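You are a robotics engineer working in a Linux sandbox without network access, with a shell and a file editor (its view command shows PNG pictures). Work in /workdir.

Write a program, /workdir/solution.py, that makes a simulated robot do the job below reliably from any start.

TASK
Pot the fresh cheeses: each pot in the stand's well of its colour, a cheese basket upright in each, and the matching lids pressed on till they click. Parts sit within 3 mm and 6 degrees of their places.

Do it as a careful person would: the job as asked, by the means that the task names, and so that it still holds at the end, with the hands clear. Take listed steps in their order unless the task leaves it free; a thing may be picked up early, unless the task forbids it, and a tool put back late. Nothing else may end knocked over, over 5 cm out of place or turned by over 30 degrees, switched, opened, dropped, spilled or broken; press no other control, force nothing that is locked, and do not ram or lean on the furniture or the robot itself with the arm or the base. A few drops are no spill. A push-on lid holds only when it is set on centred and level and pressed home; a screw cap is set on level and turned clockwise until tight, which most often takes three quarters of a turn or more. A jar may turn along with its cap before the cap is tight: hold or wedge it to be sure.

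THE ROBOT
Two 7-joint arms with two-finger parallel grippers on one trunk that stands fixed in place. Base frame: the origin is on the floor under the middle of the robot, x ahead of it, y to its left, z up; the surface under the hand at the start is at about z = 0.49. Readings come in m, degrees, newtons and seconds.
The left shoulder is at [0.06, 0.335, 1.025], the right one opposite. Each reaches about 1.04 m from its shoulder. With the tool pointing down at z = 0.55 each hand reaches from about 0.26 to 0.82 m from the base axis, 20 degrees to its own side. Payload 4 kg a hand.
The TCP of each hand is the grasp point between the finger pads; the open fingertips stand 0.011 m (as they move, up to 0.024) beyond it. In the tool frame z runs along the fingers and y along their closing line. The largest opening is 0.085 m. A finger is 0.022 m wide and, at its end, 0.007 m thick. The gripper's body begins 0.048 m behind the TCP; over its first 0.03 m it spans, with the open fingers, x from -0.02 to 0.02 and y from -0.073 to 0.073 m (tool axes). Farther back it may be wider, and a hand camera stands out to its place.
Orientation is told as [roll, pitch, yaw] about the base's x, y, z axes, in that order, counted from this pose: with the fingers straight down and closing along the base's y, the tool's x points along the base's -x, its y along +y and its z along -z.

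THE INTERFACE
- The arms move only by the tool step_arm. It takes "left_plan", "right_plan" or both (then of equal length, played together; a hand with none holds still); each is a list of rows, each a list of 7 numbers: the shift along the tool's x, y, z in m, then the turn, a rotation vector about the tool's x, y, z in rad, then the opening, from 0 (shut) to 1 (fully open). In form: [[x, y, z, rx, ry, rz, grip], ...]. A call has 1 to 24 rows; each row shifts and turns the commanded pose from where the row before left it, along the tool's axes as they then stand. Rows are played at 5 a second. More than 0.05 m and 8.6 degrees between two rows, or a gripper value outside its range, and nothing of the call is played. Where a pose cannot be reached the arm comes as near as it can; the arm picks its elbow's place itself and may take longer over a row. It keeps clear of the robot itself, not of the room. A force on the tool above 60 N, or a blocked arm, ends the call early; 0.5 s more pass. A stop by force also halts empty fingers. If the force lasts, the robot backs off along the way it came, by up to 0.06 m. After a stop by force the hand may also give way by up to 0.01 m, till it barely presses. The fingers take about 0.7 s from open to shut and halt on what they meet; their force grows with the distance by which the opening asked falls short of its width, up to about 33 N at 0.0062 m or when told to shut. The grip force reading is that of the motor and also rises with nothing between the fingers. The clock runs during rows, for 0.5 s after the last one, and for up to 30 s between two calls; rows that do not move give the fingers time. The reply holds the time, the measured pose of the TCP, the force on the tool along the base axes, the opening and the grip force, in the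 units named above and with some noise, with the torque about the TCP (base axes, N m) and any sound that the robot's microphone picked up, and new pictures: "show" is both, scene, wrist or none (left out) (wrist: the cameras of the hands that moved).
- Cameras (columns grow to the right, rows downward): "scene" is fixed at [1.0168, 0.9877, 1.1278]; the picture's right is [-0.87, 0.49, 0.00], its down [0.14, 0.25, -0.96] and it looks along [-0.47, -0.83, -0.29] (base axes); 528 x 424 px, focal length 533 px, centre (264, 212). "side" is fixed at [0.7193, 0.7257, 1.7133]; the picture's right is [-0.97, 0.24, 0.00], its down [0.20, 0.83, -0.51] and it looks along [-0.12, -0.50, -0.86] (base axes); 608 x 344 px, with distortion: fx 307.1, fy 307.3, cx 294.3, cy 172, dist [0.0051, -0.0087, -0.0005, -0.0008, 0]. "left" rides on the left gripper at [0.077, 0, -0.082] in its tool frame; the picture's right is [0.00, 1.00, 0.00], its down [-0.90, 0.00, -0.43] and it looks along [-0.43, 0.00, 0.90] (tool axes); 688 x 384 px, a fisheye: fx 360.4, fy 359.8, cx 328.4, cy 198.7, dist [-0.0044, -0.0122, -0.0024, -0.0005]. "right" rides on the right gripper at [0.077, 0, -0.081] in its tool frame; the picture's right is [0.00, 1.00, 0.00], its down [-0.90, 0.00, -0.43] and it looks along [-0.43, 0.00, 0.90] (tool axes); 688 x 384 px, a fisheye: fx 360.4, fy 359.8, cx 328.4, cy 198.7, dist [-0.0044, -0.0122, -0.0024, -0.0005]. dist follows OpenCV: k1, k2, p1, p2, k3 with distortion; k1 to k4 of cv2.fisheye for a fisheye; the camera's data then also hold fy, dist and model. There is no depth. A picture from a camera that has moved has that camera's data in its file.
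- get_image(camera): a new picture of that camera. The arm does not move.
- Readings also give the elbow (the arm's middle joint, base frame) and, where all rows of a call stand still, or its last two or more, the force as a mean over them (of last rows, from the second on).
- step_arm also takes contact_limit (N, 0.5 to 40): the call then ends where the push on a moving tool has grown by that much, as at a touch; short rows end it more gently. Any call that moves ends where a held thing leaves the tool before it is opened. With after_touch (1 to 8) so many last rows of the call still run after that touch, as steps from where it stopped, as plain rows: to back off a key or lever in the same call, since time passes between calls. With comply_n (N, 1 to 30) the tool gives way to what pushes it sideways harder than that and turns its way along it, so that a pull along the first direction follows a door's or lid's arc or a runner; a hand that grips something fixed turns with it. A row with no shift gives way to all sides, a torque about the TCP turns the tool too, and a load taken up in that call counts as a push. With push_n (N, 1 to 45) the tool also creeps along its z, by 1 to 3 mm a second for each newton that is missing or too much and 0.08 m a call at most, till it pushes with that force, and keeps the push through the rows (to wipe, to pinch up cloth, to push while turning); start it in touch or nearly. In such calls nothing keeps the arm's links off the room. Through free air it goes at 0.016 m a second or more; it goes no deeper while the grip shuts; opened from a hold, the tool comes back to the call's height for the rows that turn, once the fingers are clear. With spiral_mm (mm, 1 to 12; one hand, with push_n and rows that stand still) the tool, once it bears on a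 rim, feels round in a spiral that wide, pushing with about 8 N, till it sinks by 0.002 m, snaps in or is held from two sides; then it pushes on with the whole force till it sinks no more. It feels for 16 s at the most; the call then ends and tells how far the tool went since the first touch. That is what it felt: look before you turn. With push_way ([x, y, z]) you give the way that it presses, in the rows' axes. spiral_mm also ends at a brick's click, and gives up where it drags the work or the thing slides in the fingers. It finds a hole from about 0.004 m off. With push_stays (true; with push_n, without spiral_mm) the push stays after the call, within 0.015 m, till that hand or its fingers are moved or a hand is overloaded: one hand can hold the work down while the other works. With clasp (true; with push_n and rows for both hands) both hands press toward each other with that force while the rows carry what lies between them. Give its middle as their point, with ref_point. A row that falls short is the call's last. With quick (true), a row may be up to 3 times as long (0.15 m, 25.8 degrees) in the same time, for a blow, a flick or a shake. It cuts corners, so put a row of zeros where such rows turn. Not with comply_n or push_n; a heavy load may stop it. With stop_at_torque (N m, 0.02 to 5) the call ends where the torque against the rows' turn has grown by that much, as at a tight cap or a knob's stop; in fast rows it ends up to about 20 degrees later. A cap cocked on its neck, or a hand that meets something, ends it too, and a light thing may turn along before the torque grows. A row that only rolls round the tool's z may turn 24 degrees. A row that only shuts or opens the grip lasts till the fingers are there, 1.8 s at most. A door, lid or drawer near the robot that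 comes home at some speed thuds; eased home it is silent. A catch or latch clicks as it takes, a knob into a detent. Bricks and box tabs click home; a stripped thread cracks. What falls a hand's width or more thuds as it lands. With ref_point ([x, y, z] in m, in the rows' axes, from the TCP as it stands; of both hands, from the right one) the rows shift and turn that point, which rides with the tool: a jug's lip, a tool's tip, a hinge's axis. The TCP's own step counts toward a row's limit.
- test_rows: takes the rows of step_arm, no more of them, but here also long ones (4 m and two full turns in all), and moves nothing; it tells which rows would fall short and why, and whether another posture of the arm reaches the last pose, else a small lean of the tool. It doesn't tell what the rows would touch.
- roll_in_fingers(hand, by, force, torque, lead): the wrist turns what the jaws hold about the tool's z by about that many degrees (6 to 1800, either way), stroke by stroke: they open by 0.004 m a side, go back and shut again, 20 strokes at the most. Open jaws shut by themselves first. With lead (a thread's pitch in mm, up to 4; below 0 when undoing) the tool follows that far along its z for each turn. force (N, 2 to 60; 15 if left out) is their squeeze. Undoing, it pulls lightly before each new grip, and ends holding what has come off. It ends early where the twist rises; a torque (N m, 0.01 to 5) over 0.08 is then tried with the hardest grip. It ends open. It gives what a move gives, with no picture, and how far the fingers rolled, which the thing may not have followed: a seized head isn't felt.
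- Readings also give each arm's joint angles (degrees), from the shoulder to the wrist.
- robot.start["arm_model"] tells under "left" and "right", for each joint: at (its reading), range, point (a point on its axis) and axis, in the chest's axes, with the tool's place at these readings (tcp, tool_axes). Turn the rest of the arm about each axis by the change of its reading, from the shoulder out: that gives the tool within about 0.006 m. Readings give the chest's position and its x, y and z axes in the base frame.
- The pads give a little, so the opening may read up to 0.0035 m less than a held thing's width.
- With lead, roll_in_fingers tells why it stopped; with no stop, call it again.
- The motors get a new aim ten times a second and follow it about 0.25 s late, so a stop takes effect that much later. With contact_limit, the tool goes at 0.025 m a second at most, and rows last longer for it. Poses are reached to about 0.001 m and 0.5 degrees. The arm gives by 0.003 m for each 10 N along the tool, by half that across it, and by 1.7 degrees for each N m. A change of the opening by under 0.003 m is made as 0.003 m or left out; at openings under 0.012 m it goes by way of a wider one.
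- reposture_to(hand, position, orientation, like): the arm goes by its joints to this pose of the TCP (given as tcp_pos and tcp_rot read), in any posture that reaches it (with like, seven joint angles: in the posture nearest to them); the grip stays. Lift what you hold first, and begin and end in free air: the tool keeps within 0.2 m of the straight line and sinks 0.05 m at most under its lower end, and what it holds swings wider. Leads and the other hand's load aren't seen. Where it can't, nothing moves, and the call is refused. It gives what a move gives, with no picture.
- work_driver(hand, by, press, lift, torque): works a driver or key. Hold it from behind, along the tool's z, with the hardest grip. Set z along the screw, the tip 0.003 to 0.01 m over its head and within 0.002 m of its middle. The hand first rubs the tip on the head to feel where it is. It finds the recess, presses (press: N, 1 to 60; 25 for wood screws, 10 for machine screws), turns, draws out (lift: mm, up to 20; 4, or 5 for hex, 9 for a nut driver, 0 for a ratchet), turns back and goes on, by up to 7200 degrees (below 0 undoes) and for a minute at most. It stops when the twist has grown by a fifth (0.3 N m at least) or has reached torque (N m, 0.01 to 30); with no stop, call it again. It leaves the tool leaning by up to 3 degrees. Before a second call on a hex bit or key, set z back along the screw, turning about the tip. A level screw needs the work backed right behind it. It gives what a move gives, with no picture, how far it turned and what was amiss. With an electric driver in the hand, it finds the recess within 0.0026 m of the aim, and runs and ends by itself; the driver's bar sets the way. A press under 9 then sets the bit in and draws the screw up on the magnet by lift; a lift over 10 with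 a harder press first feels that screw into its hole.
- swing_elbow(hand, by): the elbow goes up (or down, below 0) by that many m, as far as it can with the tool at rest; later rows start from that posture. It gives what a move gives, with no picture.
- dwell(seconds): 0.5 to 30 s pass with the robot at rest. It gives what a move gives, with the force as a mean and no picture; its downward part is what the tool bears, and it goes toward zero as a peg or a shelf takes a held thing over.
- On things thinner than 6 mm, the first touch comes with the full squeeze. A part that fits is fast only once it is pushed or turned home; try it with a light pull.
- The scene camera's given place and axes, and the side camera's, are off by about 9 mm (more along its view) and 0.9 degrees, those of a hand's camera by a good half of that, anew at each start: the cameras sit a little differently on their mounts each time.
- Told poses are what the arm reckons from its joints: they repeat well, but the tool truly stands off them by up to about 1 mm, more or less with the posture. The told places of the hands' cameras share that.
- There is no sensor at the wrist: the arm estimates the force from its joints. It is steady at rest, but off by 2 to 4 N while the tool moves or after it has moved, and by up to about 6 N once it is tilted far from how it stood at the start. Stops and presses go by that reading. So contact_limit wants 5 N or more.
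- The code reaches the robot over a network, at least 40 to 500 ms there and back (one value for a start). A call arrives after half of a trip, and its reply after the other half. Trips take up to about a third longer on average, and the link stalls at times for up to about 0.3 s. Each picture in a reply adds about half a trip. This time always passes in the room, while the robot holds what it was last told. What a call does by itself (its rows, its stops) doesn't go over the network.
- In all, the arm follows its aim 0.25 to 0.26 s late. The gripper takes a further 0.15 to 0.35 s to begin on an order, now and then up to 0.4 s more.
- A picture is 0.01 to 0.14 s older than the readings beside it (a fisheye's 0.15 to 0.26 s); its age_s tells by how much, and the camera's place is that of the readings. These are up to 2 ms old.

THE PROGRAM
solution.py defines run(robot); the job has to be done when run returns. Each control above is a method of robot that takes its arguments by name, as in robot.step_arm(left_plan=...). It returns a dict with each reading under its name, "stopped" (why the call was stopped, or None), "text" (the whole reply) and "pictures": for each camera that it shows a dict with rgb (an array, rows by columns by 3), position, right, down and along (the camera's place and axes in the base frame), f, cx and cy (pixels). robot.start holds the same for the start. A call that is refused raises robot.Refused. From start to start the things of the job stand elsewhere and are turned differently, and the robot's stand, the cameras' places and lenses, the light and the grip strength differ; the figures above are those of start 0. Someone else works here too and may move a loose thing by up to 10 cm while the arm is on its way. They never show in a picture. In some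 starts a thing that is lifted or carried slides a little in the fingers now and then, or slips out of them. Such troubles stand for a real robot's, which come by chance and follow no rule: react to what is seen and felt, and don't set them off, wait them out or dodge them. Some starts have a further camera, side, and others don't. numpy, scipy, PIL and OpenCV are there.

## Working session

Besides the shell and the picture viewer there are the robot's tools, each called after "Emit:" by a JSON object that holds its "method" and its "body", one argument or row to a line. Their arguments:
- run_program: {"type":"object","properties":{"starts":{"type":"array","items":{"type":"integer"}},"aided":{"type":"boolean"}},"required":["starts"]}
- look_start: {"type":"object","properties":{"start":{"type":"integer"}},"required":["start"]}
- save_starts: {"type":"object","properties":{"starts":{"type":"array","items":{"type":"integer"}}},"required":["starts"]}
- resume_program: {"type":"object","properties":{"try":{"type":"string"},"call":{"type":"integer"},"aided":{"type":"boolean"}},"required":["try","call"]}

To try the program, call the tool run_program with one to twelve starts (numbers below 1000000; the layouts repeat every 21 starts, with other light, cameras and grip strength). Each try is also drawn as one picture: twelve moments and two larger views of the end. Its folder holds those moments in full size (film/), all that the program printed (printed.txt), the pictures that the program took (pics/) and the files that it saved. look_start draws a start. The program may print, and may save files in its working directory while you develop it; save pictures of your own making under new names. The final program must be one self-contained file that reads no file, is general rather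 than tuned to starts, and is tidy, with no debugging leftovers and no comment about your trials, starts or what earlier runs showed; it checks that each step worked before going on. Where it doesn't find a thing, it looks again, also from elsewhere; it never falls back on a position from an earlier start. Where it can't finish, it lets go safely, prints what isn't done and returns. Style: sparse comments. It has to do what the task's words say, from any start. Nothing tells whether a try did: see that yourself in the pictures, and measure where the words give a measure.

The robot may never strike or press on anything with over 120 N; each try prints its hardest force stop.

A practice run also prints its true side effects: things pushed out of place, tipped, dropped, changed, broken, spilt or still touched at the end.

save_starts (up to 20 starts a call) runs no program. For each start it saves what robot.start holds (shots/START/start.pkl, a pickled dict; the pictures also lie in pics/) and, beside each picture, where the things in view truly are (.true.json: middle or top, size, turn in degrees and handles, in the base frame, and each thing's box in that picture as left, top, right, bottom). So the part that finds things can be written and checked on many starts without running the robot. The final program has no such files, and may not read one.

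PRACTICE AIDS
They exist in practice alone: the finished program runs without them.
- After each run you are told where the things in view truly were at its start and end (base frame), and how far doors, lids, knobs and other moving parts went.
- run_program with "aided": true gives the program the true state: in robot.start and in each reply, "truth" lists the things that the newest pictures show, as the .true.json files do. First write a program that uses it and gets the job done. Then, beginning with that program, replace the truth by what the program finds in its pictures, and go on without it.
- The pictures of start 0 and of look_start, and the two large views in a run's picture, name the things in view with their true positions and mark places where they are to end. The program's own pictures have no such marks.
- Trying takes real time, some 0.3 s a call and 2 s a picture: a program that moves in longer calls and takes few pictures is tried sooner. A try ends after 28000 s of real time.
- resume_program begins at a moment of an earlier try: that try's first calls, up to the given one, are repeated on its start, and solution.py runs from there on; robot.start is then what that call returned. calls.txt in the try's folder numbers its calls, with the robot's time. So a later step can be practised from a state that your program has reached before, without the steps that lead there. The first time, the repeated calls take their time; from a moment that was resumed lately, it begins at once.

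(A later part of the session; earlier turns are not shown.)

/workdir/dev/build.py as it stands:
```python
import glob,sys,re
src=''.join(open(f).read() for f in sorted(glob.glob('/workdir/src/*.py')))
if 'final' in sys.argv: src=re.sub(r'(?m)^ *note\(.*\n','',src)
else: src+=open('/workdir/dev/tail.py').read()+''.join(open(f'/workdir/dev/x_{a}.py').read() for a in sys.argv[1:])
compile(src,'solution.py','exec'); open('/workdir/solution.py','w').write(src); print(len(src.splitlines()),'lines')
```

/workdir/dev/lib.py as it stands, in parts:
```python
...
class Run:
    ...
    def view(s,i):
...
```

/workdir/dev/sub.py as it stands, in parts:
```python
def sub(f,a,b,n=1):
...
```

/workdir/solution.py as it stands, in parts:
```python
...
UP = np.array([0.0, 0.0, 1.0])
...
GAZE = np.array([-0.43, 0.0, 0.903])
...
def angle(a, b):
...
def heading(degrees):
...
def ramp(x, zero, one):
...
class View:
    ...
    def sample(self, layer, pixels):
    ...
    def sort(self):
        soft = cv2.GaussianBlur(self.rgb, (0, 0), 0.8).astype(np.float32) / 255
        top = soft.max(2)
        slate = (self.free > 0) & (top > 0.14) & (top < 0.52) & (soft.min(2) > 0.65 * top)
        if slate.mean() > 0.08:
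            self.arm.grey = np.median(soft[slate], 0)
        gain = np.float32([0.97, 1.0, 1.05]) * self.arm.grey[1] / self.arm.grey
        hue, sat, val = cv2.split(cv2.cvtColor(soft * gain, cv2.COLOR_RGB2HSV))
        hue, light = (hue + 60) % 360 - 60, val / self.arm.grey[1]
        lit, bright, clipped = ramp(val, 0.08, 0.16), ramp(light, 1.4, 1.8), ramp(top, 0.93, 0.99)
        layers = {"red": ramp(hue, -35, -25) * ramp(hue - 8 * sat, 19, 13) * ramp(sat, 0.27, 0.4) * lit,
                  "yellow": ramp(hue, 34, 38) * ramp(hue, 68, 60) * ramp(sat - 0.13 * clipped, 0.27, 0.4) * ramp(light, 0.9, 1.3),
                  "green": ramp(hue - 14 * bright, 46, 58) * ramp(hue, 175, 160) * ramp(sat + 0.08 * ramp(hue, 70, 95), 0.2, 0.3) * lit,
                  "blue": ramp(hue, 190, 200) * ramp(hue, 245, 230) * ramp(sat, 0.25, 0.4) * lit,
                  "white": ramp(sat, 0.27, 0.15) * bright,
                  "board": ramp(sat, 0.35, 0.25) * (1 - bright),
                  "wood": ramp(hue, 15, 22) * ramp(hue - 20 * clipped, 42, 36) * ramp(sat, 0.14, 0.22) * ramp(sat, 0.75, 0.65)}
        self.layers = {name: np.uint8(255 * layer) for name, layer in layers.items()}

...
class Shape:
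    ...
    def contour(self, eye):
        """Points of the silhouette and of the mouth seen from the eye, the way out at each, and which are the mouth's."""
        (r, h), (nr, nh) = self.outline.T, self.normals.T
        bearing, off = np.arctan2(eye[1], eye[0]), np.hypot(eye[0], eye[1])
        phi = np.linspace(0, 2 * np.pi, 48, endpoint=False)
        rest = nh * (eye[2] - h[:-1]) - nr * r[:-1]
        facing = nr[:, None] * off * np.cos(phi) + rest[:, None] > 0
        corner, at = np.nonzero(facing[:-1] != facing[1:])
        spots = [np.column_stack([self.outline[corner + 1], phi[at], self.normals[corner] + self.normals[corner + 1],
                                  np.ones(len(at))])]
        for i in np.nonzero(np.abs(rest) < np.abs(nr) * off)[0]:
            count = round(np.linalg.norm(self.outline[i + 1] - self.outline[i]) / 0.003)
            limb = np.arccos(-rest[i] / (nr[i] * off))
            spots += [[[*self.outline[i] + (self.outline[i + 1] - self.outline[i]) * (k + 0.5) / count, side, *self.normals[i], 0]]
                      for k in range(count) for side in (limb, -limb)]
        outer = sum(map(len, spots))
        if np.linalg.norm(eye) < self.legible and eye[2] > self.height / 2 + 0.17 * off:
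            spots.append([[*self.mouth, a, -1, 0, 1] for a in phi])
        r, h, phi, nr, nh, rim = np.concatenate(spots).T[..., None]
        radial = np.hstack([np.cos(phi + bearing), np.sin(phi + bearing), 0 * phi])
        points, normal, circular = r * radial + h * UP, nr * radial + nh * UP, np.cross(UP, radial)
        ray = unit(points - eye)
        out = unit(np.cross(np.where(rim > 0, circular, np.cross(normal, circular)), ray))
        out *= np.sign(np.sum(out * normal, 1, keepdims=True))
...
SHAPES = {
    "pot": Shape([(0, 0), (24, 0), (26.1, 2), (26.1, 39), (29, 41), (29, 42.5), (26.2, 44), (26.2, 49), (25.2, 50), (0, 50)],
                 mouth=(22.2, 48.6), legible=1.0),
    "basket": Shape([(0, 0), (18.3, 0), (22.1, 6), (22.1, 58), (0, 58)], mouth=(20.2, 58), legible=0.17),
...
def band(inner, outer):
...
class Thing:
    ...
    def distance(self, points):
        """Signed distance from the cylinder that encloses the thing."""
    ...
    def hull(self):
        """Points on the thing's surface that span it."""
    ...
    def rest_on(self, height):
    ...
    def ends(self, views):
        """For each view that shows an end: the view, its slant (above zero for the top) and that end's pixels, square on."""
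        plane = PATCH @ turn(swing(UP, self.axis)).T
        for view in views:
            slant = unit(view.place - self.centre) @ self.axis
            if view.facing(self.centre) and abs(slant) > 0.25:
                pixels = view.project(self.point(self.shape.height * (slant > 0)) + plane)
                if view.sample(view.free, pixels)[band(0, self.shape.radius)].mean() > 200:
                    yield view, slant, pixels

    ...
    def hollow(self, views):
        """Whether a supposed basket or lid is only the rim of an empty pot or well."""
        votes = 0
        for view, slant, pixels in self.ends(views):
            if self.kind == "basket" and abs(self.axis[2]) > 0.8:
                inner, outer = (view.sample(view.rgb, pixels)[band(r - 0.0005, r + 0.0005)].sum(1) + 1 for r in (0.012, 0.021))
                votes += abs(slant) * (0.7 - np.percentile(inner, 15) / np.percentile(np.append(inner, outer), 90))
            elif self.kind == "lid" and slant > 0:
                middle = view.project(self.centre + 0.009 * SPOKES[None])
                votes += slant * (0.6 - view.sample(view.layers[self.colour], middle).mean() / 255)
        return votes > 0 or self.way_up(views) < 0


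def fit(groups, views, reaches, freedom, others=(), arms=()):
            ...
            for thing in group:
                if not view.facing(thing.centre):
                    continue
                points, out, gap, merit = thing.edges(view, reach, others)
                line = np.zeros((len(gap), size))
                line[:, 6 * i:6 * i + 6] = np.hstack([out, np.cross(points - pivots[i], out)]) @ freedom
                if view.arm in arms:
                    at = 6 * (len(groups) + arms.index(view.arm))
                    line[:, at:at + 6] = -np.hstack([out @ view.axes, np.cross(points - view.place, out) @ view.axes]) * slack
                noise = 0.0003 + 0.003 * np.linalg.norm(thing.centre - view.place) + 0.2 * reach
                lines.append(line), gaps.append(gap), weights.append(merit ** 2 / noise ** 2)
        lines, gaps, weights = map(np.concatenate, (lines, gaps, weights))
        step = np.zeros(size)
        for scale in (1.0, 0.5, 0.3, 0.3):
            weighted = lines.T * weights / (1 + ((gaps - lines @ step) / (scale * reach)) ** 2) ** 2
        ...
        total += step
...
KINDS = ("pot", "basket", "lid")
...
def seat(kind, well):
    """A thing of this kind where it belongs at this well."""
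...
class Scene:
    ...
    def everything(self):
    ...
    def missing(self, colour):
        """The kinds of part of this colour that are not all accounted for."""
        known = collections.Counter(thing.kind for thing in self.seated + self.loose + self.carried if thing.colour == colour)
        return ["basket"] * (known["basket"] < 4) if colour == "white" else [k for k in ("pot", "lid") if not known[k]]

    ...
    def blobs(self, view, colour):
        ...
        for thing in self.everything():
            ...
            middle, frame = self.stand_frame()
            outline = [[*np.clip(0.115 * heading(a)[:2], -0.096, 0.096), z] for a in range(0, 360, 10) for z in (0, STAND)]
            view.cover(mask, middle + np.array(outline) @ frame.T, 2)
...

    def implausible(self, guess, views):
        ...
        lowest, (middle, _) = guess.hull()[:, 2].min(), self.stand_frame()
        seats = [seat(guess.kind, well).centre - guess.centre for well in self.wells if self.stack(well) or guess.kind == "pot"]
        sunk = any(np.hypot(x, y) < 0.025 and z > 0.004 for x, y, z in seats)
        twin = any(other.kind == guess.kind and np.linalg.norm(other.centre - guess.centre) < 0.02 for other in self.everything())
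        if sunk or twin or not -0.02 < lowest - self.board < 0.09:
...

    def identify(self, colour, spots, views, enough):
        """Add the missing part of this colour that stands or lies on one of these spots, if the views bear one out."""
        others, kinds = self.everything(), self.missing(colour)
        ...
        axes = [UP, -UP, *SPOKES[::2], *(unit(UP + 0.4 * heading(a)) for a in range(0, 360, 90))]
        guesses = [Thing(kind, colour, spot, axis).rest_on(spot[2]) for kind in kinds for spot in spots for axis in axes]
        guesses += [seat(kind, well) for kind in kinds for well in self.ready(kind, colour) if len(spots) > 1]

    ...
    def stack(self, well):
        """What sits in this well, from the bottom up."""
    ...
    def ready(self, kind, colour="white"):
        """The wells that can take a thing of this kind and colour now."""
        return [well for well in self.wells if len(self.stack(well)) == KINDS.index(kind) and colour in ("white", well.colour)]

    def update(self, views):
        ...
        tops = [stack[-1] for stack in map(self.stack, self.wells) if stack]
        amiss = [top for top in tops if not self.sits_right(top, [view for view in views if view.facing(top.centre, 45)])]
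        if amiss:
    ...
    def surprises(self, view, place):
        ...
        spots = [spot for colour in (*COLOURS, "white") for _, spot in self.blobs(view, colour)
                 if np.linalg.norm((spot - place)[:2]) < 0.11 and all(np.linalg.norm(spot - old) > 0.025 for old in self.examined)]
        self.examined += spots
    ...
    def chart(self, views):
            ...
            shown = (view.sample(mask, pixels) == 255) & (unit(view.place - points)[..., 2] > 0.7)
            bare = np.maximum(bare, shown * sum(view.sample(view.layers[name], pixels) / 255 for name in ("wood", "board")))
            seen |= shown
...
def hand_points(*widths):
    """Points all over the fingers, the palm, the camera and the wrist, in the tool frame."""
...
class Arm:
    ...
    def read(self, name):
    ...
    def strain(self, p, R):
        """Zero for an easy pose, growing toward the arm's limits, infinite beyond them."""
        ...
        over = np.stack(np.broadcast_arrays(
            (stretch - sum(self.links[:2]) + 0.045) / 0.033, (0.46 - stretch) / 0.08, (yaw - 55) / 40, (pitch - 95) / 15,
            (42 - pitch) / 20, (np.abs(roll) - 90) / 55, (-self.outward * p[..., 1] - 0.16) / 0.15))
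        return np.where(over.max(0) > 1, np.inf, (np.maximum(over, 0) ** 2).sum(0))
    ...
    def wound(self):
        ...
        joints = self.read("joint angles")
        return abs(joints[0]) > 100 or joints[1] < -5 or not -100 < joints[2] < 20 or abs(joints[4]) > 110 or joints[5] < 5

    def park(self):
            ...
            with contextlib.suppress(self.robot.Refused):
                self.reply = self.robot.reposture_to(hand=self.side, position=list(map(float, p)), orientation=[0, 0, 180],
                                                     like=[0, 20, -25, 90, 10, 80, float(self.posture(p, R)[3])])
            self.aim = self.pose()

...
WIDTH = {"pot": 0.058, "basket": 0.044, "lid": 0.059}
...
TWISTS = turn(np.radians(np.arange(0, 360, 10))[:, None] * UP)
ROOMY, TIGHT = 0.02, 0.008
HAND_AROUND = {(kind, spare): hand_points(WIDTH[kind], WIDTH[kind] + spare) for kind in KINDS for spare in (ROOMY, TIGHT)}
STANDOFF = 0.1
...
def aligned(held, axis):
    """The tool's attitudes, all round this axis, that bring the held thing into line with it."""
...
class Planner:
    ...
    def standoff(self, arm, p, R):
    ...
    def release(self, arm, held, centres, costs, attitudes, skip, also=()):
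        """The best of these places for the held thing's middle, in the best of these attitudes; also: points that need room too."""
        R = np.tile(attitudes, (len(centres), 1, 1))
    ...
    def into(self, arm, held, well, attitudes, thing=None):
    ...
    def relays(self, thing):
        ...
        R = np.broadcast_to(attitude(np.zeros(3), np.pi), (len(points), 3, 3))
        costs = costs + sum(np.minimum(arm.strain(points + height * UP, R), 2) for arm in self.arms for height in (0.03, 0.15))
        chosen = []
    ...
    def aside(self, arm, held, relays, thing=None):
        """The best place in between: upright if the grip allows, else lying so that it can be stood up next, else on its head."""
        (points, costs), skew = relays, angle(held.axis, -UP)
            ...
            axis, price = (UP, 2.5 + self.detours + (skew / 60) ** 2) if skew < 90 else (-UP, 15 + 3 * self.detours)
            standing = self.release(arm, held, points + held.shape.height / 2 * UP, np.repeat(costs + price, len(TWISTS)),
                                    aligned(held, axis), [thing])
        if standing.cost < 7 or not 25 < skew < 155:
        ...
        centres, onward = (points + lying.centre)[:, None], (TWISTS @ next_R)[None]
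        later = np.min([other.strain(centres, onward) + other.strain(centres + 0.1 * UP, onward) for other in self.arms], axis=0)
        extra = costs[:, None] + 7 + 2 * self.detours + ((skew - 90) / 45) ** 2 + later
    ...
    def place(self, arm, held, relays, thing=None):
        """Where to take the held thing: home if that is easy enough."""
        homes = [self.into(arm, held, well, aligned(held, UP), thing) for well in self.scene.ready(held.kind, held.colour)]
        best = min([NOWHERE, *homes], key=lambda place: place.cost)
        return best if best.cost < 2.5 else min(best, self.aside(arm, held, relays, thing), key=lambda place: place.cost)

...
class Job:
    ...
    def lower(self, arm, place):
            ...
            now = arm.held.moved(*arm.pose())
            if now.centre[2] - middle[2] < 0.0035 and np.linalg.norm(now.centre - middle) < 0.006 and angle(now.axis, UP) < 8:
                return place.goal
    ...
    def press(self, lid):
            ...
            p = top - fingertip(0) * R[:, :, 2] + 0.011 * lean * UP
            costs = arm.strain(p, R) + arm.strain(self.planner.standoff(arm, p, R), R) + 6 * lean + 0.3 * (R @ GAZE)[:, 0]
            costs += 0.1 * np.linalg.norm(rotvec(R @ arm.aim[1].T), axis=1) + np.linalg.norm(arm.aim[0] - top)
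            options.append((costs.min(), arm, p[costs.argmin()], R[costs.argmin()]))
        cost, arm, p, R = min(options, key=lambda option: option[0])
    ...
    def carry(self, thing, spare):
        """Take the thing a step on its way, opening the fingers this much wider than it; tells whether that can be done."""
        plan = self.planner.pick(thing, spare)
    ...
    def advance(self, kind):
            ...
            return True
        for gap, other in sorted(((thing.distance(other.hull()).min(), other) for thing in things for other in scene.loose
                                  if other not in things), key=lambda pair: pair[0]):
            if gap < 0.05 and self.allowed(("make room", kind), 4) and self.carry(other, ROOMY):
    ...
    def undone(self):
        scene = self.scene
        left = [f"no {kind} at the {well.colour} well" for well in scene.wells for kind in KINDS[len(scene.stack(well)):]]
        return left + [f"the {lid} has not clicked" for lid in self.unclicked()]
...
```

```bash
cd /workdir; cp solution.py /tmp/before.py; python3 - <<'E'
import sys; sys.path.insert(0,'dev')
from sub import *
def br(f,a,b,ind):
    sub('src/'+f+'.py',a+' '+b,a+'\n'+' '*ind+b)
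def doc(f,a,b): sub('src/'+f+'.py',a,b)
br('b_view','"yellow": ramp(hue, 34, 38) * ramp(hue, 68, 60)','* ramp(sat - 0.13',18)
br('b_view','ramp(hue - 14 * bright, 46, 58) * ramp(hue, 175, 160)','* ramp(sat + 0.08',18)
br('b_view','ramp(hue - 20 * clipped, 42, 36)','* ramp(sat, 0.14',18)
doc('c_shape',"Points of the silhouette and of the mouth seen from the eye, the way out at each, and which are the mouth's.","Points of the silhouette and the mouth seen from the eye, the way out at each, and which are the mouth's.")
doc('c_shape',"""            spots += [[[*self.outline[i] + (self.outline[i + 1] - self.outline[i]) * (k + 0.5) / count, side, *self.normals[i], 0]]
""","""            spots += [[[*self.outline[i] + (self.outline[i + 1] - self.outline[i]) * (k + 0.5) / count,
                        side, *self.normals[i], 0]]
""")
doc('c_shape',"""(26.2, 44), (26.2, 49), (25.2, 50), (0, 50)],
                 mouth""","""(26.2, 44), (26.2, 49), (25.2, 50),
                  (0, 50)], mouth""")
doc('c_shape',"For each view that shows an end: the view, its slant (above zero for the top) and that end's pixels, square on.","For each view that shows an end: the view, its slant (above zero for the top) and that end's pixels.")
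br('c_shape','[band(r - 0.0005, r + 0.0005)].sum(1) + 1','for r in (0.012, 0.021))',32)
br('c_shape','-np.hstack([out @ view.axes,','np.cross(points - view.place',53)
br('d_scene','collections.Counter(thing.kind for thing in self.seated + self.loose + self.carried','if thing.colour == colour)',36)
br('d_scene','[[*np.clip(0.115 * heading(a)[:2], -0.096, 0.096), z]','for a in range(0, 360, 10)',23)
br('d_scene','[seat(guess.kind, well).centre - guess.centre','for well in self.wells if self.stack',17)
br('d_scene','np.linalg.norm(other.centre - guess.centre) < 0.02','for other in self.everything())',19)
doc('d_scene',"Add the missing part of this colour that stands or lies on one of these spots, if the views bear one out.","Add the missing part of this colour that rests on one of these spots, if the views bear one out.")
doc('d_scene',"""        guesses = [Thing(kind, colour, spot, axis).rest_on(spot[2]) for kind in kinds for spot in spots for axis in axes]""","""        guesses = [Thing(kind, colour, spot, axis).rest_on(spot[2])
                   for kind in kinds for spot in spots for axis in axes]""")
br('d_scene','[well for well in self.wells','if len(self.stack(well))',16)
br('d_scene','amiss = [top for top in tops','if not self.sits_right',17)
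br('d_scene','if np.linalg.norm((spot - place)[:2]) < 0.11','and all(',17)
doc('d_scene',"""            bare = np.maximum(bare, shown * sum(view.sample(view.layers[name], pixels) / 255 for name in ("wood", "board")))""","""            surface = sum(view.sample(view.layers[name], pixels) / 255 for name in ("wood", "board"))
            bare = np.maximum(bare, shown * surface)""")
doc('e_arm',"""(stretch - sum(self.links[:2]) + 0.045) / 0.033, (0.46 - stretch) / 0.08, (yaw - 55) / 40, (pitch - 95) / 15,
            (42 - pitch) / 20,""","""(stretch - sum(self.links[:2]) + 0.045) / 0.033, (0.46 - stretch) / 0.08, (yaw - 55) / 40,
            (pitch - 95) / 15, (42 - pitch) / 20,""")
doc('e_arm',"""        return abs(joints[0]) > 100 or joints[1] < -5 or not -100 < joints[2] < 20 or abs(joints[4]) > 110 or joints[5] < 5""","""        return (abs(joints[0]) > 100 or joints[1] < -5 or not -100 < joints[2] < 20 or abs(joints[4]) > 110
                or joints[5] < 5)""")
doc('e_arm',"""self.robot.reposture_to(hand=self.side, position=list(map(float, p)), orientation=[0, 0, 180],
                                                     like""","""self.robot.reposture_to(
                    hand=self.side, position=list(map(float, p)), orientation=[0, 0, 180],
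                    like""")
br('f_plan','hand_points(WIDTH[kind], WIDTH[kind] + spare)','for kind in KINDS',15)
doc('f_plan',"The best of these places for the held thing's middle, in the best of these attitudes; also: points that need room too.","The best of these places and attitudes for the held thing. The points in also need room, too.")
br('f_plan','sum(np.minimum(arm.strain(points + height * UP, R), 2)','for arm in self.arms for height',28)
doc('f_plan',"The best place in between: upright if the grip allows, else lying so that it can be stood up next, else on its head.","The best place in between: upright if the grip allows, else lying ready to be stood up, else on its head.")
doc('f_plan',"""points + held.shape.height / 2 * UP, np.repeat(costs + price, len(TWISTS)),
                                    aligned""","""points + held.shape.height / 2 * UP,
                                    np.repeat(costs + price, len(TWISTS)), aligned""")
br('f_plan','other.strain(centres + 0.1 * UP, onward)','for other in self.arms]',24)
br('f_plan','[self.into(arm, held, well, aligned(held, UP), thing)','for well in self.scene.ready',17)
doc('f_plan',"""        return best if best.cost < 2.5 else min(best, self.aside(arm, held, relays, thing), key=lambda place: place.cost)""","""        if best.cost < 2.5:
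            return best
        return min(best, self.aside(arm, held, relays, thing), key=lambda place: place.cost)""")
doc('g_job',"""            if now.centre[2] - middle[2] < 0.0035 and np.linalg.norm(now.centre - middle) < 0.006 and angle(now.axis, UP) < 8:""","""            gap = now.centre - middle
            if gap[2] < 0.0035 and np.linalg.norm(gap) < 0.006 and angle(now.axis, UP) < 8:""")
doc('g_job',"""            costs = arm.strain(p, R) + arm.strain(self.planner.standoff(arm, p, R), R) + 6 * lean + 0.3 * (R @ GAZE)[:, 0]
""","""            costs = arm.strain(p, R) + arm.strain(self.planner.standoff(arm, p, R), R)
            costs += 6 * lean + 0.3 * (R @ GAZE)[:, 0]
""")
doc('g_job',"Take the thing a step on its way, opening the fingers this much wider than it; tells whether that can be done.","Take the thing a step on its way, with this much spare opening; tells whether that can be done.")
doc('g_job',"""        for gap, other in sorted(((thing.distance(other.hull()).min(), other) for thing in things for other in scene.loose
                                  if other not in things), key=lambda pair: pair[0]):""","""        neighbours = [(thing.distance(other.hull()).min(), other)
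                      for thing in things for other in scene.loose if other not in things]
        for gap, other in sorted(neighbours, key=lambda pair: pair[0]):""")
br('g_job','left = [f"no {kind} at the {well.colour} well"','for well in scene.wells',16)
E
python3 dev/build.py final; awk 'length>120' solution.py; python3 - <<'E'
import ast,difflib,builtins
def norm(f):
    t=ast.parse(open(f).read())
    for n in ast.walk(t):
        if isinstance(n,(ast.FunctionDef,ast.ClassDef)) and ast.get_docstring(n): n.body=n.body[1:] or [ast.Pass()]
    return ast.unparse(t).splitlines()
print('\n'.join(l[:170] for l in difflib.unified_diff(norm('/tmp/before.py'),norm('/workdir/solution.py'),n=0,lineterm='') if not l.startswith('@@')))
src=open('/workdir/solution.py').read(); t=ast.parse(src)
loads={n.id for n in ast.walk(t) if isinstance(n,ast.Name) and isinstance(n.ctx,ast.Load)}|{n.attr for n in ast.walk(t) if isinstance(n,ast.Attribute) and isinstance(n.ctx,ast.Load)}
defs={n.name for n in ast.walk(t) if isinstance(n,(ast.FunctionDef,ast.ClassDef))}|{n.attr for n in ast.walk(t) if isinstance(n,ast.Attribute) and isinstance(n.ctx,ast.Store)}
stores={n.id for n in ast.walk(t) if isinstance(n,ast.Name) and isinstance(n.ctx,ast.Store)}|{n.arg for n in ast.walk(t) if isinstance(n,ast.arg)}
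print('unused',(defs|stores)-loads)
print('undefined',{n.id for n in ast.walk(t) if isinstance(n,ast.Name) and isinstance(n.ctx,ast.Load)}-defs-stores-set(dir(builtins)))
for f in ast.walk(t):
    if isinstance(f,ast.FunctionDef):
        s={n.id for n in ast.walk(f) if isinstance(n,ast.Name) and isinstance(n.ctx,ast.Store)}|{n.arg for n in ast.walk(f) if isinstance(n,ast.arg)}
        l={n.id for n in ast.walk(f) if isinstance(n,ast.Name) and isinstance(n.ctx,ast.Load)}
        if s-l-{'_','self'}: print(f.name,s-l-{'_','self'})
E
```

```text
1468 lines
--- 
+++ 
-            bare = np.maximum(bare, shown * sum((view.sample(view.layers[name], pixels) / 255 for name in ('wood', 'board'))))
+            surface = sum((view.sample(view.layers[name], pixels) / 255 for name in ('wood', 'board')))
+            bare = np.maximum(bare, shown * surface)
-        return best if best.cost < 2.5 else min(best, self.aside(arm, held, relays, thing), key=lambda place: place.cost)
+        if best.cost < 2.5:
+            return best
+        return min(best, self.aside(arm, held, relays, thing), key=lambda place: place.cost)
-            if now.centre[2] - middle[2] < 0.0035 and np.linalg.norm(now.centre - middle) < 0.006 and (angle(now.axis, UP) < 8):
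+            gap = now.centre - middle
+            if gap[2] < 0.0035 and np.linalg.norm(gap) < 0.006 and (angle(now.axis, UP) < 8):
-            costs = arm.strain(p, R) + arm.strain(self.planner.standoff(arm, p, R), R) + 6 * lean + 0.3 * (R @ GAZE)[:, 0]
+            costs = arm.strain(p, R) + arm.strain(self.planner.standoff(arm, p, R), R)
+            costs += 6 * lean + 0.3 * (R @ GAZE)[:, 0]
-        for gap, other in sorted(((thing.distance(other.hull()).min(), other) for thing in things for other in scene.loose if other not in things), key=lambda pair: pair
+        neighbours = [(thing.distance(other.hull()).min(), other) for thing in things for other in scene.loose if other not in things]
+        for gap, other in sorted(neighbours, key=lambda pair: pair[0]):
unused {'run', '_', '__init__', '__str__'}
undefined {'refusal', 'trouble', 'np', 'collections', 'itertools', 'cv2', 'Rotation', 'contextlib'}
```

```bash
cd /workdir; cp solution.py dev/final_a.py
```

```text
(no output)
```

Emit:
{"method": "run_program", "body": {
  "starts": [500,501,502,503,504,505,506,507,508,509,510,511]
}}

```text
start 500: the program ran to its end; ended at 908 s after 390 calls; force stops 0; side effects: none; picture: runs/020_start500/film.png
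truly, at the start (base frame, m): pot stand middle [0.66, 0.13, 0.798], turned -90.0 degrees; red cheese pot middle [0.501, 0.235, 0.809], turned -155.0 degrees; cheese basket middle [0.6, 0.355, 0.813], turned 124.0 degrees; blue cheese pot middle [0.581, -0.025, 0.809], turned 159.0 degrees; cheese basket middle [0.616, -0.124, 0.813], turned 8.0 degrees; green cheese pot middle [0.773, -0.027, 0.809], turned -107.0 degrees; cheese basket middle [0.737, -0.125, 0.813], turned 41.0 degrees; yellow cheese pot middle [0.714, 0.343, 0.809], turned -152.0 degrees; cheese basket middle [0.859, 0.362, 0.792], turned 89.0 degrees; red pot lid middle [0.716, -0.262, 0.792], turned 28.0 degrees; blue pot lid middle [0.701, 0.492, 0.795], turned 85.0 degrees; green pot lid middle [0.795, 0.467, 0.795], turned 45.0 degrees; yellow pot lid middle [0.534, -0.184, 0.795], turned -79.0 degrees; black work board middle [0.65, 0.13, 0.777], turned -90.0 degrees
truly, at the end (base frame, m): pot stand middle [0.66, 0.13, 0.798], turned -90.0 degrees; red cheese pot middle [0.616, 0.178, 0.823], turned 117.0 degrees; cheese basket middle [0.614, 0.082, 0.831], turned 62.0 degrees; blue cheese pot middle [0.614, 0.082, 0.823], turned -162.0 degrees; cheese basket middle [0.615, 0.177, 0.831], turned -13.0 degrees; green cheese pot middle [0.708, 0.178, 0.823], turned -167.0 degrees; cheese basket middle [0.708, 0.081, 0.831], turned 91.0 degrees; yellow cheese pot middle [0.707, 0.081, 0.823], turned 109.0 degrees; cheese basket middle [0.707, 0.178, 0.831], turned -135.0 degrees; red pot lid middle [0.616, 0.178, 0.853], turned 150.0 degrees; blue pot lid middle [0.614, 0.082, 0.853], turned -34.0 degrees; green pot lid middle [0.708, 0.178, 0.853], turned 6.0 degrees; yellow pot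 lid middle [0.534, -0.184, 0.795], turned -79.0 degrees
Looking again: something new lies next to the basket
Not done: no basket at the yellow well; no lid at the yellow well

start 501: the program ran to its end; ended at 665 s after 436 calls; force stops 0; side effects: none; picture: runs/020_start501/film.png
truly, at the start (base frame, m): pot stand middle [0.66, 0.13, 0.798], turned -90.0 degrees; red cheese pot middle [0.458, 0.25, 0.797], turned 71.0 degrees; cheese basket middle [0.636, 0.379, 0.813], turned 179.0 degrees; blue cheese pot middle [0.595, -0.025, 0.809], turned -90.0 degrees; cheese basket middle [0.596, -0.314, 0.792], turned 1.0 degrees; green cheese pot middle [0.819, -0.02, 0.803], turned -19.0 degrees; cheese basket middle [0.703, -0.174, 0.813], turned 162.0 degrees; yellow cheese pot middle [0.71, 0.285, 0.809], turned -90.0 degrees; cheese basket middle [0.78, 0.349, 0.813], turned 98.0 degrees; red pot lid middle [0.789, -0.13, 0.795], turned -5.0 degrees; blue pot lid middle [0.532, 0.364, 0.795], turned -162.0 degrees; green pot lid middle [0.756, 0.487, 0.795], turned 58.0 degrees; yellow pot lid middle [0.57, -0.18, 0.795], turned -1.0 degrees; black work board middle [0.65, 0.13, 0.777], turned -90.0 degrees
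truly, at the end (base frame, m): pot stand middle [0.66, 0.13, 0.798], turned -90.0 degrees; red cheese pot middle [0.615, 0.178, 0.823], turned 1.0 degrees; cheese basket middle [0.615, 0.178, 0.831], turned 93.0 degrees; blue cheese pot middle [0.615, 0.082, 0.823], turned -179.0 degrees; cheese basket middle [0.708, 0.177, 0.831], turned 128.0 degrees; green cheese pot middle [0.707, 0.177, 0.823], turned 178.0 degrees; cheese basket middle [0.705, 0.08, 0.831], turned -149.0 degrees; yellow cheese pot middle [0.705, 0.081, 0.823], turned -168.0 degrees; cheese basket middle [0.616, 0.083, 0.831], turned 40.0 degrees; red pot lid middle [0.615, 0.178, 0.853], turned 35.0 degrees; blue pot lid middle [0.615, 0.082, 0.853], turned 138.0 degrees; green pot lid middle [0.707, 0.177, 0.853], turned -42.0 degrees; yellow pot lid middle [0.705, 0.081, 0.853], turned -11.0 degrees
Looking again: the left arm was stopped: stopped in row 4 (left hand): the held thing left the tool; the commanded pose is now the measured one
Looking again: the left arm was stopped: stopped in row 5 (left hand): the held thing left the tool; the commanded pose is now the measured one
Looking again: the basket is not where it was
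Looking again: the hand met something on its way to the basket
Looking again: the hand met something on its way to the basket
Looking again: something new lies next to the green lid
All four cheeses are potted.

start 502: the program ran to its end; ended at 532 s after 321 calls; force stops 0; side effects: none; picture: runs/020_start502/film.png
truly, at the start (base frame, m): pot stand middle [0.66, 0.28, 0.798], turned -90.0 degrees; red cheese pot middle [0.518, 0.481, 0.809], turned 111.0 degrees; cheese basket middle [0.655, 0.537, 0.813], turned 33.0 degrees; blue cheese pot middle [0.595, 0.125, 0.809], turned -90.0 degrees; cheese basket middle [0.643, 0.047, 0.813], turned 67.0 degrees; green cheese pot middle [0.732, 0.127, 0.809], turned -34.0 degrees; cheese basket middle [0.862, -0.029, 0.792], turned -92.0 degrees; yellow cheese pot middle [0.674, 0.427, 0.809], turned -88.0 degrees; cheese basket middle [0.746, 0.475, 0.813], turned 168.0 degrees; red pot lid middle [0.687, -0.092, 0.795], turned -177.0 degrees; blue pot lid middle [0.793, 0.632, 0.795], turned 136.0 degrees; green pot lid middle [0.552, 0.592, 0.795], turned -18.0 degrees; yellow pot lid middle [0.595, -0.112, 0.792], turned 116.0 degrees; black work board middle [0.65, 0.28, 0.777], turned -90.0 degrees
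truly, at the end (base frame, m): pot stand middle [0.66, 0.28, 0.798], turned -90.0 degrees; red cheese pot middle [0.615, 0.327, 0.823], turned 110.0 degrees; cheese basket middle [0.706, 0.231, 0.831], turned 32.0 degrees; blue cheese pot middle [0.614, 0.232, 0.823], turned 40.0 degrees; cheese basket middle [0.616, 0.326, 0.831], turned -43.0 degrees; green cheese pot middle [0.707, 0.327, 0.823], turned -84.0 degrees; cheese basket middle [0.708, 0.326, 0.831], turned -38.0 degrees; yellow cheese pot middle [0.707, 0.231, 0.823], turned -87.0 degrees; cheese basket middle [0.614, 0.232, 0.831], turned 110.0 degrees; red pot lid middle [0.615, 0.327, 0.853], turned 144.0 degrees; blue pot lid middle [0.614, 0.232, 0.853], turned 36.0 degrees; green pot lid middle [0.707, 0.327, 0.853], turned -18.0 degrees; yellow pot lid middle [0.707, 0.231, 0.853], turned 175.0 degrees; black work board middle [0.65, 0.28, 0.777], turned -90.0 degrees
All four cheeses are potted.

start 503: the program ran to its end; ended at 599 s after 345 calls; force stops 0; side effects: none; picture: runs/020_start503/film.png
truly, at the start (base frame, m): pot stand middle [0.61, 0.28, 0.798], turned -90.0 degrees; red cheese pot middle [0.473, 0.331, 0.809], turned 173.0 degrees; cheese basket middle [0.511, 0.531, 0.813], turned 107.0 degrees; blue cheese pot middle [0.545, 0.125, 0.809], turned -90.0 degrees; cheese basket middle [0.569, 0.035, 0.813], turned 20.0 degrees; green cheese pot middle [0.69, 0.134, 0.809], turned -99.0 degrees; cheese basket middle [0.725, 0.045, 0.813], turned 19.0 degrees; yellow cheese pot middle [0.796, 0.232, 0.797], turned 72.0 degrees; cheese basket middle [0.7, 0.53, 0.813], turned -55.0 degrees; red pot lid middle [0.744, -0.092, 0.791],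 turned -137.0 degrees; blue pot lid middle [0.643, 0.638, 0.795], turned 15.0 degrees; green pot lid middle [0.54, 0.608, 0.795], turned 180.0 degrees; yellow pot lid middle [0.552, -0.122, 0.789], turned 141.0 degrees; black work board middle [0.6, 0.28, 0.777], turned -90.0 degrees
truly, at the end (base frame, m): pot stand middle [0.611, 0.28, 0.798], turned -90.0 degrees; red cheese pot middle [0.565, 0.327, 0.823], turned 134.0 degrees; cheese basket middle [0.659, 0.327, 0.831], turned 48.0 degrees; blue cheese pot middle [0.565, 0.232, 0.823], turned 20.0 degrees; cheese basket middle [0.566, 0.232, 0.831], turned -40.0 degrees; green cheese pot middle [0.658, 0.327, 0.823], turned 111.0 degrees; cheese basket middle [0.565, 0.326, 0.831], turned -21.0 degrees; yellow cheese pot middle [0.658, 0.231, 0.823], turned -144.0 degrees; cheese basket middle [0.657, 0.232, 0.831], turned -87.0 degrees; red pot lid middle [0.565, 0.327, 0.853], turned -87.0 degrees; blue pot lid middle [0.565, 0.232, 0.853], turned -123.0 degrees; green pot lid middle [0.658, 0.327, 0.853], turned 121.0 degrees; yellow pot lid middle [0.658, 0.231, 0.853], turned -124.0 degrees; black work board middle [0.6, 0.28, 0.777], turned -90.0 degrees
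All four cheeses are potted.

start 504: the program ran to its end; ended at 538 s after 338 calls; force stops 0; side effects: none; picture: runs/020_start504/film.png
truly, at the start (base frame, m): pot stand middle [0.61, 0.18, 0.798], turned -90.0 degrees; red cheese pot middle [0.457, 0.245, 0.809], turned 94.0 degrees; cheese basket middle [0.562, 0.424, 0.813], turned -109.0 degrees; blue cheese pot middle [0.545, 0.025, 0.809], turned -90.0 degrees; cheese basket middle [0.558, -0.065, 0.813], turned 93.0 degrees; green cheese pot middle [0.66, 0.025, 0.809], turned -90.0 degrees; cheese basket middle [0.74, -0.178, 0.813], turned 95.0 degrees; yellow cheese pot middle [0.794, 0.322, 0.798], turned 87.0 degrees; cheese basket middle [0.636, 0.357, 0.813], turned -80.0 degrees; red pot lid middle [0.694, -0.071, 0.795], turned 131.0 degrees; blue pot lid middle [0.729, 0.569, 0.791], turned 140.0 degrees; green pot lid middle [0.451, 0.421, 0.795], turned -30.0 degrees; yellow pot lid middle [0.533, -0.188, 0.795], turned 20.0 degrees; black work board middle [0.6, 0.18, 0.777], turned -90.0 degrees
truly, at the end (base frame, m): pot stand middle [0.61, 0.18, 0.798], turned -90.0 degrees; red cheese pot middle [0.566, 0.228, 0.823], turned 93.0 degrees; cheese basket middle [0.566, 0.228, 0.831], turned 148.0 degrees; blue cheese pot middle [0.565, 0.131, 0.823], turned -119.0 degrees; cheese basket middle [0.657, 0.13, 0.831], turned 96.0 degrees; green cheese pot middle [0.658, 0.228, 0.823], turned -119.0 degrees; cheese basket middle [0.657, 0.228, 0.831], turned 86.0 degrees; yellow cheese pot middle [0.657, 0.13, 0.823], turned -13.0 degrees; cheese basket middle [0.565, 0.132, 0.831], turned -139.0 degrees; red pot lid middle [0.566, 0.228, 0.853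], turned 111.0 degrees; blue pot lid middle [0.565, 0.131, 0.853], turned 10.0 degrees; green pot lid middle [0.658, 0.228, 0.853], turned -10.0 degrees; yellow pot lid middle [0.657, 0.13, 0.853], turned 42.0 degrees
Looking again: the left arm was stopped: stopped in row 5 (left hand): the held thing left the tool; the commanded pose is now the measured one
All four cheeses are potted.

start 505: the program ran to its end; ended at 536 s after 298 calls; force stops 0; side effects: none; picture: runs/020_start505/film.png
truly, at the start (base frame, m): pot stand middle [0.61, 0.18, 0.798], turned -90.0 degrees; red cheese pot middle [0.515, 0.329, 0.809], turned 84.0 degrees; cheese basket middle [0.557, 0.494, 0.813], turned 12.0 degrees; blue cheese pot middle [0.545, 0.025, 0.809], turned -90.0 degrees; cheese basket middle [0.574, -0.046, 0.813], turned -33.0 degrees; green cheese pot middle [0.7, 0.03, 0.809], turned -134.0 degrees; cheese basket middle [0.711, -0.147, 0.813], turned -177.0 degrees; yellow cheese pot middle [0.727, 0.357, 0.809], turned 179.0 degrees; cheese basket middle [0.651, 0.364, 0.813], turned 171.0 degrees; red pot lid middle [0.624, -0.153, 0.795], turned -9.0 degrees; blue pot lid middle [0.695, 0.531, 0.795], turned -13.0 degrees; green pot lid middle [0.437, 0.453, 0.791], turned -47.0 degrees; yellow pot lid middle [0.511, -0.181, 0.795], turned 94.0 degrees; black work board middle [0.6, 0.18, 0.777], turned -90.0 degrees
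truly, at the end (base frame, m): pot stand middle [0.61, 0.18, 0.798], turned -90.0 degrees; red cheese pot middle [0.565, 0.227, 0.823], turned -7.0 degrees; cheese basket middle [0.656, 0.131, 0.831], turned 11.0 degrees; blue cheese pot middle [0.565, 0.131, 0.823], turned -120.0 degrees; cheese basket middle [0.566, 0.226, 0.831], turned -92.0 degrees; green cheese pot middle [0.657, 0.227, 0.823], turned 167.0 degrees; cheese basket middle [0.658, 0.226, 0.831], turned 165.0 degrees; yellow cheese pot middle [0.657, 0.131, 0.823], turned 88.0 degrees; cheese basket middle [0.566, 0.131, 0.831], turned 113.0 degrees; red pot lid middle [0.565, 0.227, 0.853], turned 101.0 degrees; blue pot lid middle [0.565, 0.131, 0.853], turned -162.0 degrees; green pot lid middle [0.657, 0.227, 0.853], turned -156.0 degrees; yellow pot lid middle [0.657, 0.131, 0.853], turned 125.0 degrees
Looking again: the yellow pot is not where it was
All four cheeses are potted.

start 506: the program ran to its end; ended at 600 s after 308 calls; force stops 0; side effects: none; picture: runs/020_start506/film.png
truly, at the start (base frame, m): pot stand middle [0.658, 0.123, 0.798], turned -90.0 degrees; red cheese pot middle [0.593, 0.278, 0.809], turned -90.0 degrees; cheese basket middle [0.566, 0.361, 0.813], turned 31.0 degrees; blue cheese pot middle [0.593, -0.032, 0.809], turned -90.0 degrees; cheese basket middle [0.639, -0.11, 0.813], turned 104.0 degrees; green cheese pot middle [0.797, 0.029, 0.809], turned 10.0 degrees; cheese basket middle [0.68, -0.175, 0.813], turned -4.0 degrees; yellow cheese pot middle [0.69, 0.318, 0.809], turned 48.0 degrees; cheese basket middle [0.793, 0.281, 0.813], turned 3.0 degrees; red pot lid middle [0.69, -0.269, 0.792], turned 155.0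 degrees; blue pot lid middle [0.7, 0.418, 0.795], turned 102.0 degrees; green pot lid middle [0.526, 0.446, 0.795], turned -11.0 degrees; yellow pot lid middle [0.526, -0.177, 0.795], turned 148.0 degrees; black work board middle [0.648, 0.123, 0.777], turned -90.0 degrees
truly, at the end (base frame, m): pot stand middle [0.658, 0.123, 0.798], turned -90.0 degrees; red cheese pot middle [0.613, 0.17, 0.823], turned 119.0 degrees; cheese basket middle [0.705, 0.171, 0.831], turned -31.0 degrees; blue cheese pot middle [0.613, 0.075, 0.823], turned -120.0 degrees; cheese basket middle [0.612, 0.17, 0.831], turned 175.0 degrees; green cheese pot middle [0.705, 0.171, 0.823], turned -60.0 degrees; cheese basket middle [0.705, 0.074, 0.831], turned -62.0 degrees; yellow cheese pot middle [0.705, 0.075, 0.823], turned 31.0 degrees; cheese basket middle [0.613, 0.075, 0.831], turned -49.0 degrees; red pot lid middle [0.613, 0.17, 0.853], turned 120.0 degrees; blue pot lid middle [0.613, 0.075, 0.853], turned 41.0 degrees; green pot lid middle [0.705, 0.171, 0.853], turned -71.0 degrees; yellow pot lid middle [0.705, 0.075, 0.853], turned 178.0 degrees
Looking again: the right arm was stopped: stopped in row 5 (right hand): the held thing left the tool; the commanded pose is now the measured one
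All four cheeses are potted.

start 507: the program ran to its end; ended at 586 s after 301 calls; force stops 0; side effects: none; picture: runs/020_start507/film.png
truly, at the start (base frame, m): pot stand middle [0.61, 0.13, 0.798], turned -90.0 degrees; red cheese pot middle [0.525, 0.299, 0.809], turned -17.0 degrees; cheese basket middle [0.394, 0.389, 0.792], turned 89.0 degrees; blue cheese pot middle [0.545, -0.025, 0.809], turned -90.0 degrees; cheese basket middle [0.547, -0.147, 0.813], turned 47.0 degrees; green cheese pot middle [0.707, -0.025, 0.809], turned 22.0 degrees; cheese basket middle [0.725, -0.169, 0.813], turned 166.0 degrees; yellow cheese pot middle [0.74, 0.331, 0.809], turned -79.0 degrees; cheese basket middle [0.626, 0.393, 0.813], turned 92.0 degrees; red pot lid middle [0.614, -0.229, 0.795], turned 77.0 degrees; blue pot lid middle [0.701, 0.481, 0.795], turned 29.0 degrees; green pot lid middle [0.58, 0.465, 0.795], turned -168.0 degrees; yellow pot lid middle [0.471, -0.254, 0.792], turned 145.0 degrees; black work board middle [0.6, 0.13, 0.777], turned -90.0 degrees
truly, at the end (base frame, m): pot stand middle [0.61, 0.13, 0.798], turned -90.0 degrees; red cheese pot middle [0.565, 0.178, 0.823], turned -106.0 degrees; cheese basket middle [0.658, 0.177, 0.831], turned -15.0 degrees; blue cheese pot middle [0.566, 0.081, 0.823], turned -90.0 degrees; cheese basket middle [0.566, 0.177, 0.831], turned 47.0 degrees; green cheese pot middle [0.658, 0.177, 0.823], turned -10.0 degrees; cheese basket middle [0.657, 0.082, 0.831], turned 149.0 degrees; yellow cheese pot middle [0.657, 0.082, 0.823], turned -107.0 degrees; cheese basket middle [0.566, 0.082, 0.831], turned 32.0 degrees; red pot lid middle [0.565, 0.178, 0.853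], turned 167.0 degrees; blue pot lid middle [0.566, 0.081, 0.853], turned -31.0 degrees; green pot lid middle [0.658, 0.177, 0.853], turned 132.0 degrees; yellow pot lid middle [0.657, 0.082, 0.853], turned -94.0 degrees
All four cheeses are potted.

start 508: the program ran to its end; ended at 561 s after 339 calls; force stops 0; side effects: none; picture: runs/020_start508/film.png
truly, at the start (base frame, m): pot stand middle [0.591, 0.183, 0.798], turned -73.0 degrees; red cheese pot middle [0.484, 0.399, 0.809], turned 16.0 degrees; cheese basket middle [0.706, 0.493, 0.813], turned -165.0 degrees; blue cheese pot middle [0.545, 0.025, 0.809], turned -90.0 degrees; cheese basket middle [0.513, -0.117, 0.813], turned 156.0 degrees; green cheese pot middle [0.769, 0.138, 0.803], turned 115.0 degrees; cheese basket middle [0.612, -0.085, 0.813], turned 92.0 degrees; yellow cheese pot middle [0.655, 0.39, 0.809], turned -21.0 degrees; cheese basket middle [0.808, 0.279, 0.792], turned -88.0 degrees; red pot lid middle [0.686, -0.185, 0.795], turned 163.0 degrees; blue pot lid middle [0.609, 0.546, 0.795], turned -15.0 degrees; green pot lid middle [0.499, 0.5, 0.795], turned -94.0 degrees; yellow pot lid middle [0.516, -0.226, 0.789], turned -72.0 degrees; black work board middle [0.6, 0.18, 0.777], turned -90.0 degrees
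truly, at the end (base frame, m): pot stand middle [0.591, 0.183, 0.798], turned -73.0 degrees; red cheese pot middle [0.534, 0.215, 0.823], turned 96.0 degrees; cheese basket middle [0.622, 0.242, 0.831], turned 165.0 degrees; blue cheese pot middle [0.561, 0.123, 0.823], turned -90.0 degrees; cheese basket middle [0.649, 0.15, 0.831], turned 94.0 degrees; green cheese pot middle [0.622, 0.241, 0.823], turned -73.0 degrees; cheese basket middle [0.561, 0.123, 0.831], turned 153.0 degrees; yellow cheese pot middle [0.65, 0.15, 0.823], turned -112.0 degrees; cheese basket middle [0.534, 0.216, 0.831], turned -150.0 degrees; red pot lid middle [0.534, 0.215, 0.853], turned -97.0 degrees; blue pot lid middle [0.561, 0.123, 0.853], turned -16.0 degrees; green pot lid middle [0.622, 0.241, 0.853], turned -125.0 degrees; yellow pot lid middle [0.65, 0.15, 0.853], turned -144.0 degrees
All four cheeses are potted.

start 509: the program ran to its end; ended at 614 s after 343 calls; force stops 0; side effects: none; picture: runs/020_start509/film.png
truly, at the start (base frame, m): pot stand middle [0.61, 0.13, 0.798], turned -90.0 degrees; red cheese pot middle [0.499, 0.288, 0.809], turned -27.0 degrees; cheese basket middle [0.633, 0.496, 0.813], turned 111.0 degrees; blue cheese pot middle [0.521, -0.038, 0.809], turned -1.0 degrees; cheese basket middle [0.473, -0.231, 0.813], turned 87.0 degrees; green cheese pot middle [0.742, -0.016, 0.809], turned -174.0 degrees; cheese basket middle [0.631, -0.12, 0.813], turned -171.0 degrees; yellow cheese pot middle [0.769, 0.31, 0.803], turned 175.0 degrees; cheese basket middle [0.636, 0.349, 0.813], turned 103.0 degrees; red pot lid middle [0.758, -0.153, 0.793], turned 26.0 degrees; blue pot lid middle [0.465, 0.417,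 0.795], turned 0.0 degrees; green pot lid middle [0.739, 0.498, 0.792], turned -82.0 degrees; yellow pot lid middle [0.579, -0.246, 0.795], turned 66.0 degrees; black work board middle [0.6, 0.13, 0.777], turned -90.0 degrees
truly, at the end (base frame, m): pot stand middle [0.61, 0.13, 0.798], turned -90.0 degrees; red cheese pot middle [0.565, 0.178, 0.823], turned -145.0 degrees; cheese basket middle [0.566, 0.178, 0.831], turned 52.0 degrees; blue cheese pot middle [0.566, 0.081, 0.823], turned -91.0 degrees; cheese basket middle [0.657, 0.177, 0.831], turned 110.0 degrees; green cheese pot middle [0.657, 0.178, 0.823], turned 125.0 degrees; cheese basket middle [0.657, 0.081, 0.831], turned -108.0 degrees; yellow cheese pot middle [0.657, 0.081, 0.823], turned 145.0 degrees; cheese basket middle [0.566, 0.081, 0.831], turned 40.0 degrees; red pot lid middle [0.565, 0.178, 0.853], turned 95.0 degrees; blue pot lid middle [0.566, 0.081, 0.853], turned 19.0 degrees; green pot lid middle [0.657, 0.178, 0.853], turned 175.0 degrees; yellow pot lid middle [0.657, 0.081, 0.853], turned 131.0 degrees
Looking again: the left arm was stopped: stopped in row 11 (left hand): the held thing left the tool; the commanded pose is now the measured one
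Looking again: something new lies next to the yellow lid
All four cheeses are potted.

start 510: the program ran to its end; ended at 514 s after 348 calls; force stops 0; side effects: none; picture: runs/020_start510/film.png
truly, at the start (base frame, m): pot stand middle [0.61, 0.23, 0.798], turned -90.0 degrees; red cheese pot middle [0.429, 0.326, 0.802], turned -13.0 degrees; cheese basket middle [0.545, 0.47, 0.813], turned -90.0 degrees; blue cheese pot middle [0.533, 0.046, 0.809], turned 66.0 degrees; cheese basket middle [0.527, -0.189, 0.799], turned 116.0 degrees; green cheese pot middle [0.795, 0.145, 0.797], turned -88.0 degrees; cheese basket middle [0.626, -0.026, 0.813], turned 134.0 degrees; yellow cheese pot middle [0.77, 0.275, 0.803], turned -42.0 degrees; cheese basket middle [0.681, 0.456, 0.813], turned 0.0 degrees; red pot lid middle [0.723, -0.107, 0.795], turned 142.0 degrees; blue pot lid middle [0.614, 0.593, 0.795], turned -73.0 degrees; green pot lid middle [0.508, 0.548, 0.795], turned -149.0 degrees; yellow pot lid middle [0.514, -0.09, 0.795], turned -21.0 degrees; black work board middle [0.6, 0.23, 0.777], turned -90.0 degrees
truly, at the end (base frame, m): pot stand middle [0.61, 0.23, 0.798], turned -90.0 degrees; red cheese pot middle [0.565, 0.278, 0.823], turned 77.0 degrees; cheese basket middle [0.565, 0.278, 0.831], turned -90.0 degrees; blue cheese pot middle [0.565, 0.182, 0.823], turned 116.0 degrees; cheese basket middle [0.657, 0.277, 0.831], turned 128.0 degrees; green cheese pot middle [0.657, 0.277, 0.823], turned -102.0 degrees; cheese basket middle [0.658, 0.182, 0.831], turned 132.0 degrees; yellow cheese pot middle [0.657, 0.182, 0.823], turned 132.0 degrees; cheese basket middle [0.565, 0.183, 0.831],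 turned -60.0 degrees; red pot lid middle [0.565, 0.278, 0.853], turned 102.0 degrees; blue pot lid middle [0.565, 0.182, 0.853], turned -73.0 degrees; green pot lid middle [0.657, 0.277, 0.853], turned 152.0 degrees; yellow pot lid middle [0.657, 0.182, 0.853], turned -83.0 degrees; black work board middle [0.6, 0.23, 0.777], turned -90.0 degrees
Looking again: the yellow lid is not where it was
All four cheeses are potted.

start 511: the program ran to its end; ended at 528 s after 333 calls; force stops 0; side effects: none; picture: runs/020_start511/film.png
truly, at the start (base frame, m): pot stand middle [0.61, 0.13, 0.798], turned -90.0 degrees; red cheese pot middle [0.545, 0.285, 0.809], turned -90.0 degrees; cheese basket middle [0.602, 0.366, 0.813], turned 135.0 degrees; blue cheese pot middle [0.539, -0.018, 0.809], turned -81.0 degrees; cheese basket middle [0.545, -0.11, 0.813], turned -90.0 degrees; green cheese pot middle [0.66, -0.025, 0.809], turned -90.0 degrees; cheese basket middle [0.717, -0.101, 0.813], turned -64.0 degrees; yellow cheese pot middle [0.719, 0.338, 0.809], turned -21.0 degrees; cheese basket middle [0.807, 0.163, 0.792], turned 93.0 degrees; red pot lid middle [0.642, -0.18, 0.795], turned 174.0 degrees; blue pot lid middle [0.704, 0.465, 0.795], turned -139.0 degrees; green pot lid middle [0.575, 0.466, 0.795], turned 6.0 degrees; yellow pot lid middle [0.492, -0.209, 0.795], turned 98.0 degrees; black work board middle [0.6, 0.13, 0.777], turned -90.0 degrees
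truly, at the end (base frame, m): pot stand middle [0.61, 0.13, 0.798], turned -90.0 degrees; red cheese pot middle [0.566, 0.178, 0.823], turned -90.0 degrees; cheese basket middle [0.565, 0.082, 0.831], turned 135.0 degrees; blue cheese pot middle [0.565, 0.082, 0.823], turned -120.0 degrees; cheese basket middle [0.565, 0.179, 0.831], turned -178.0 degrees; green cheese pot middle [0.657, 0.179, 0.823], turned -119.0 degrees; cheese basket middle [0.657, 0.08, 0.831], turned -53.0 degrees; yellow cheese pot middle [0.657, 0.081, 0.823], turned 168.0 degrees; cheese basket middle [0.657, 0.179, 0.831], turned 149.0 degrees; red pot lid middle [0.566, 0.178, 0.853], turned -86.0 degrees; blue pot lid middle [0.565, 0.082, 0.853], turned 161.0 degrees; green pot lid middle [0.657, 0.179, 0.853], turned 6.0 degrees; yellow pot lid middle [0.657, 0.081, 0.853], turned 28.0 degrees
Looking again: the red pot is not where it was
All four cheeses are potted.
```

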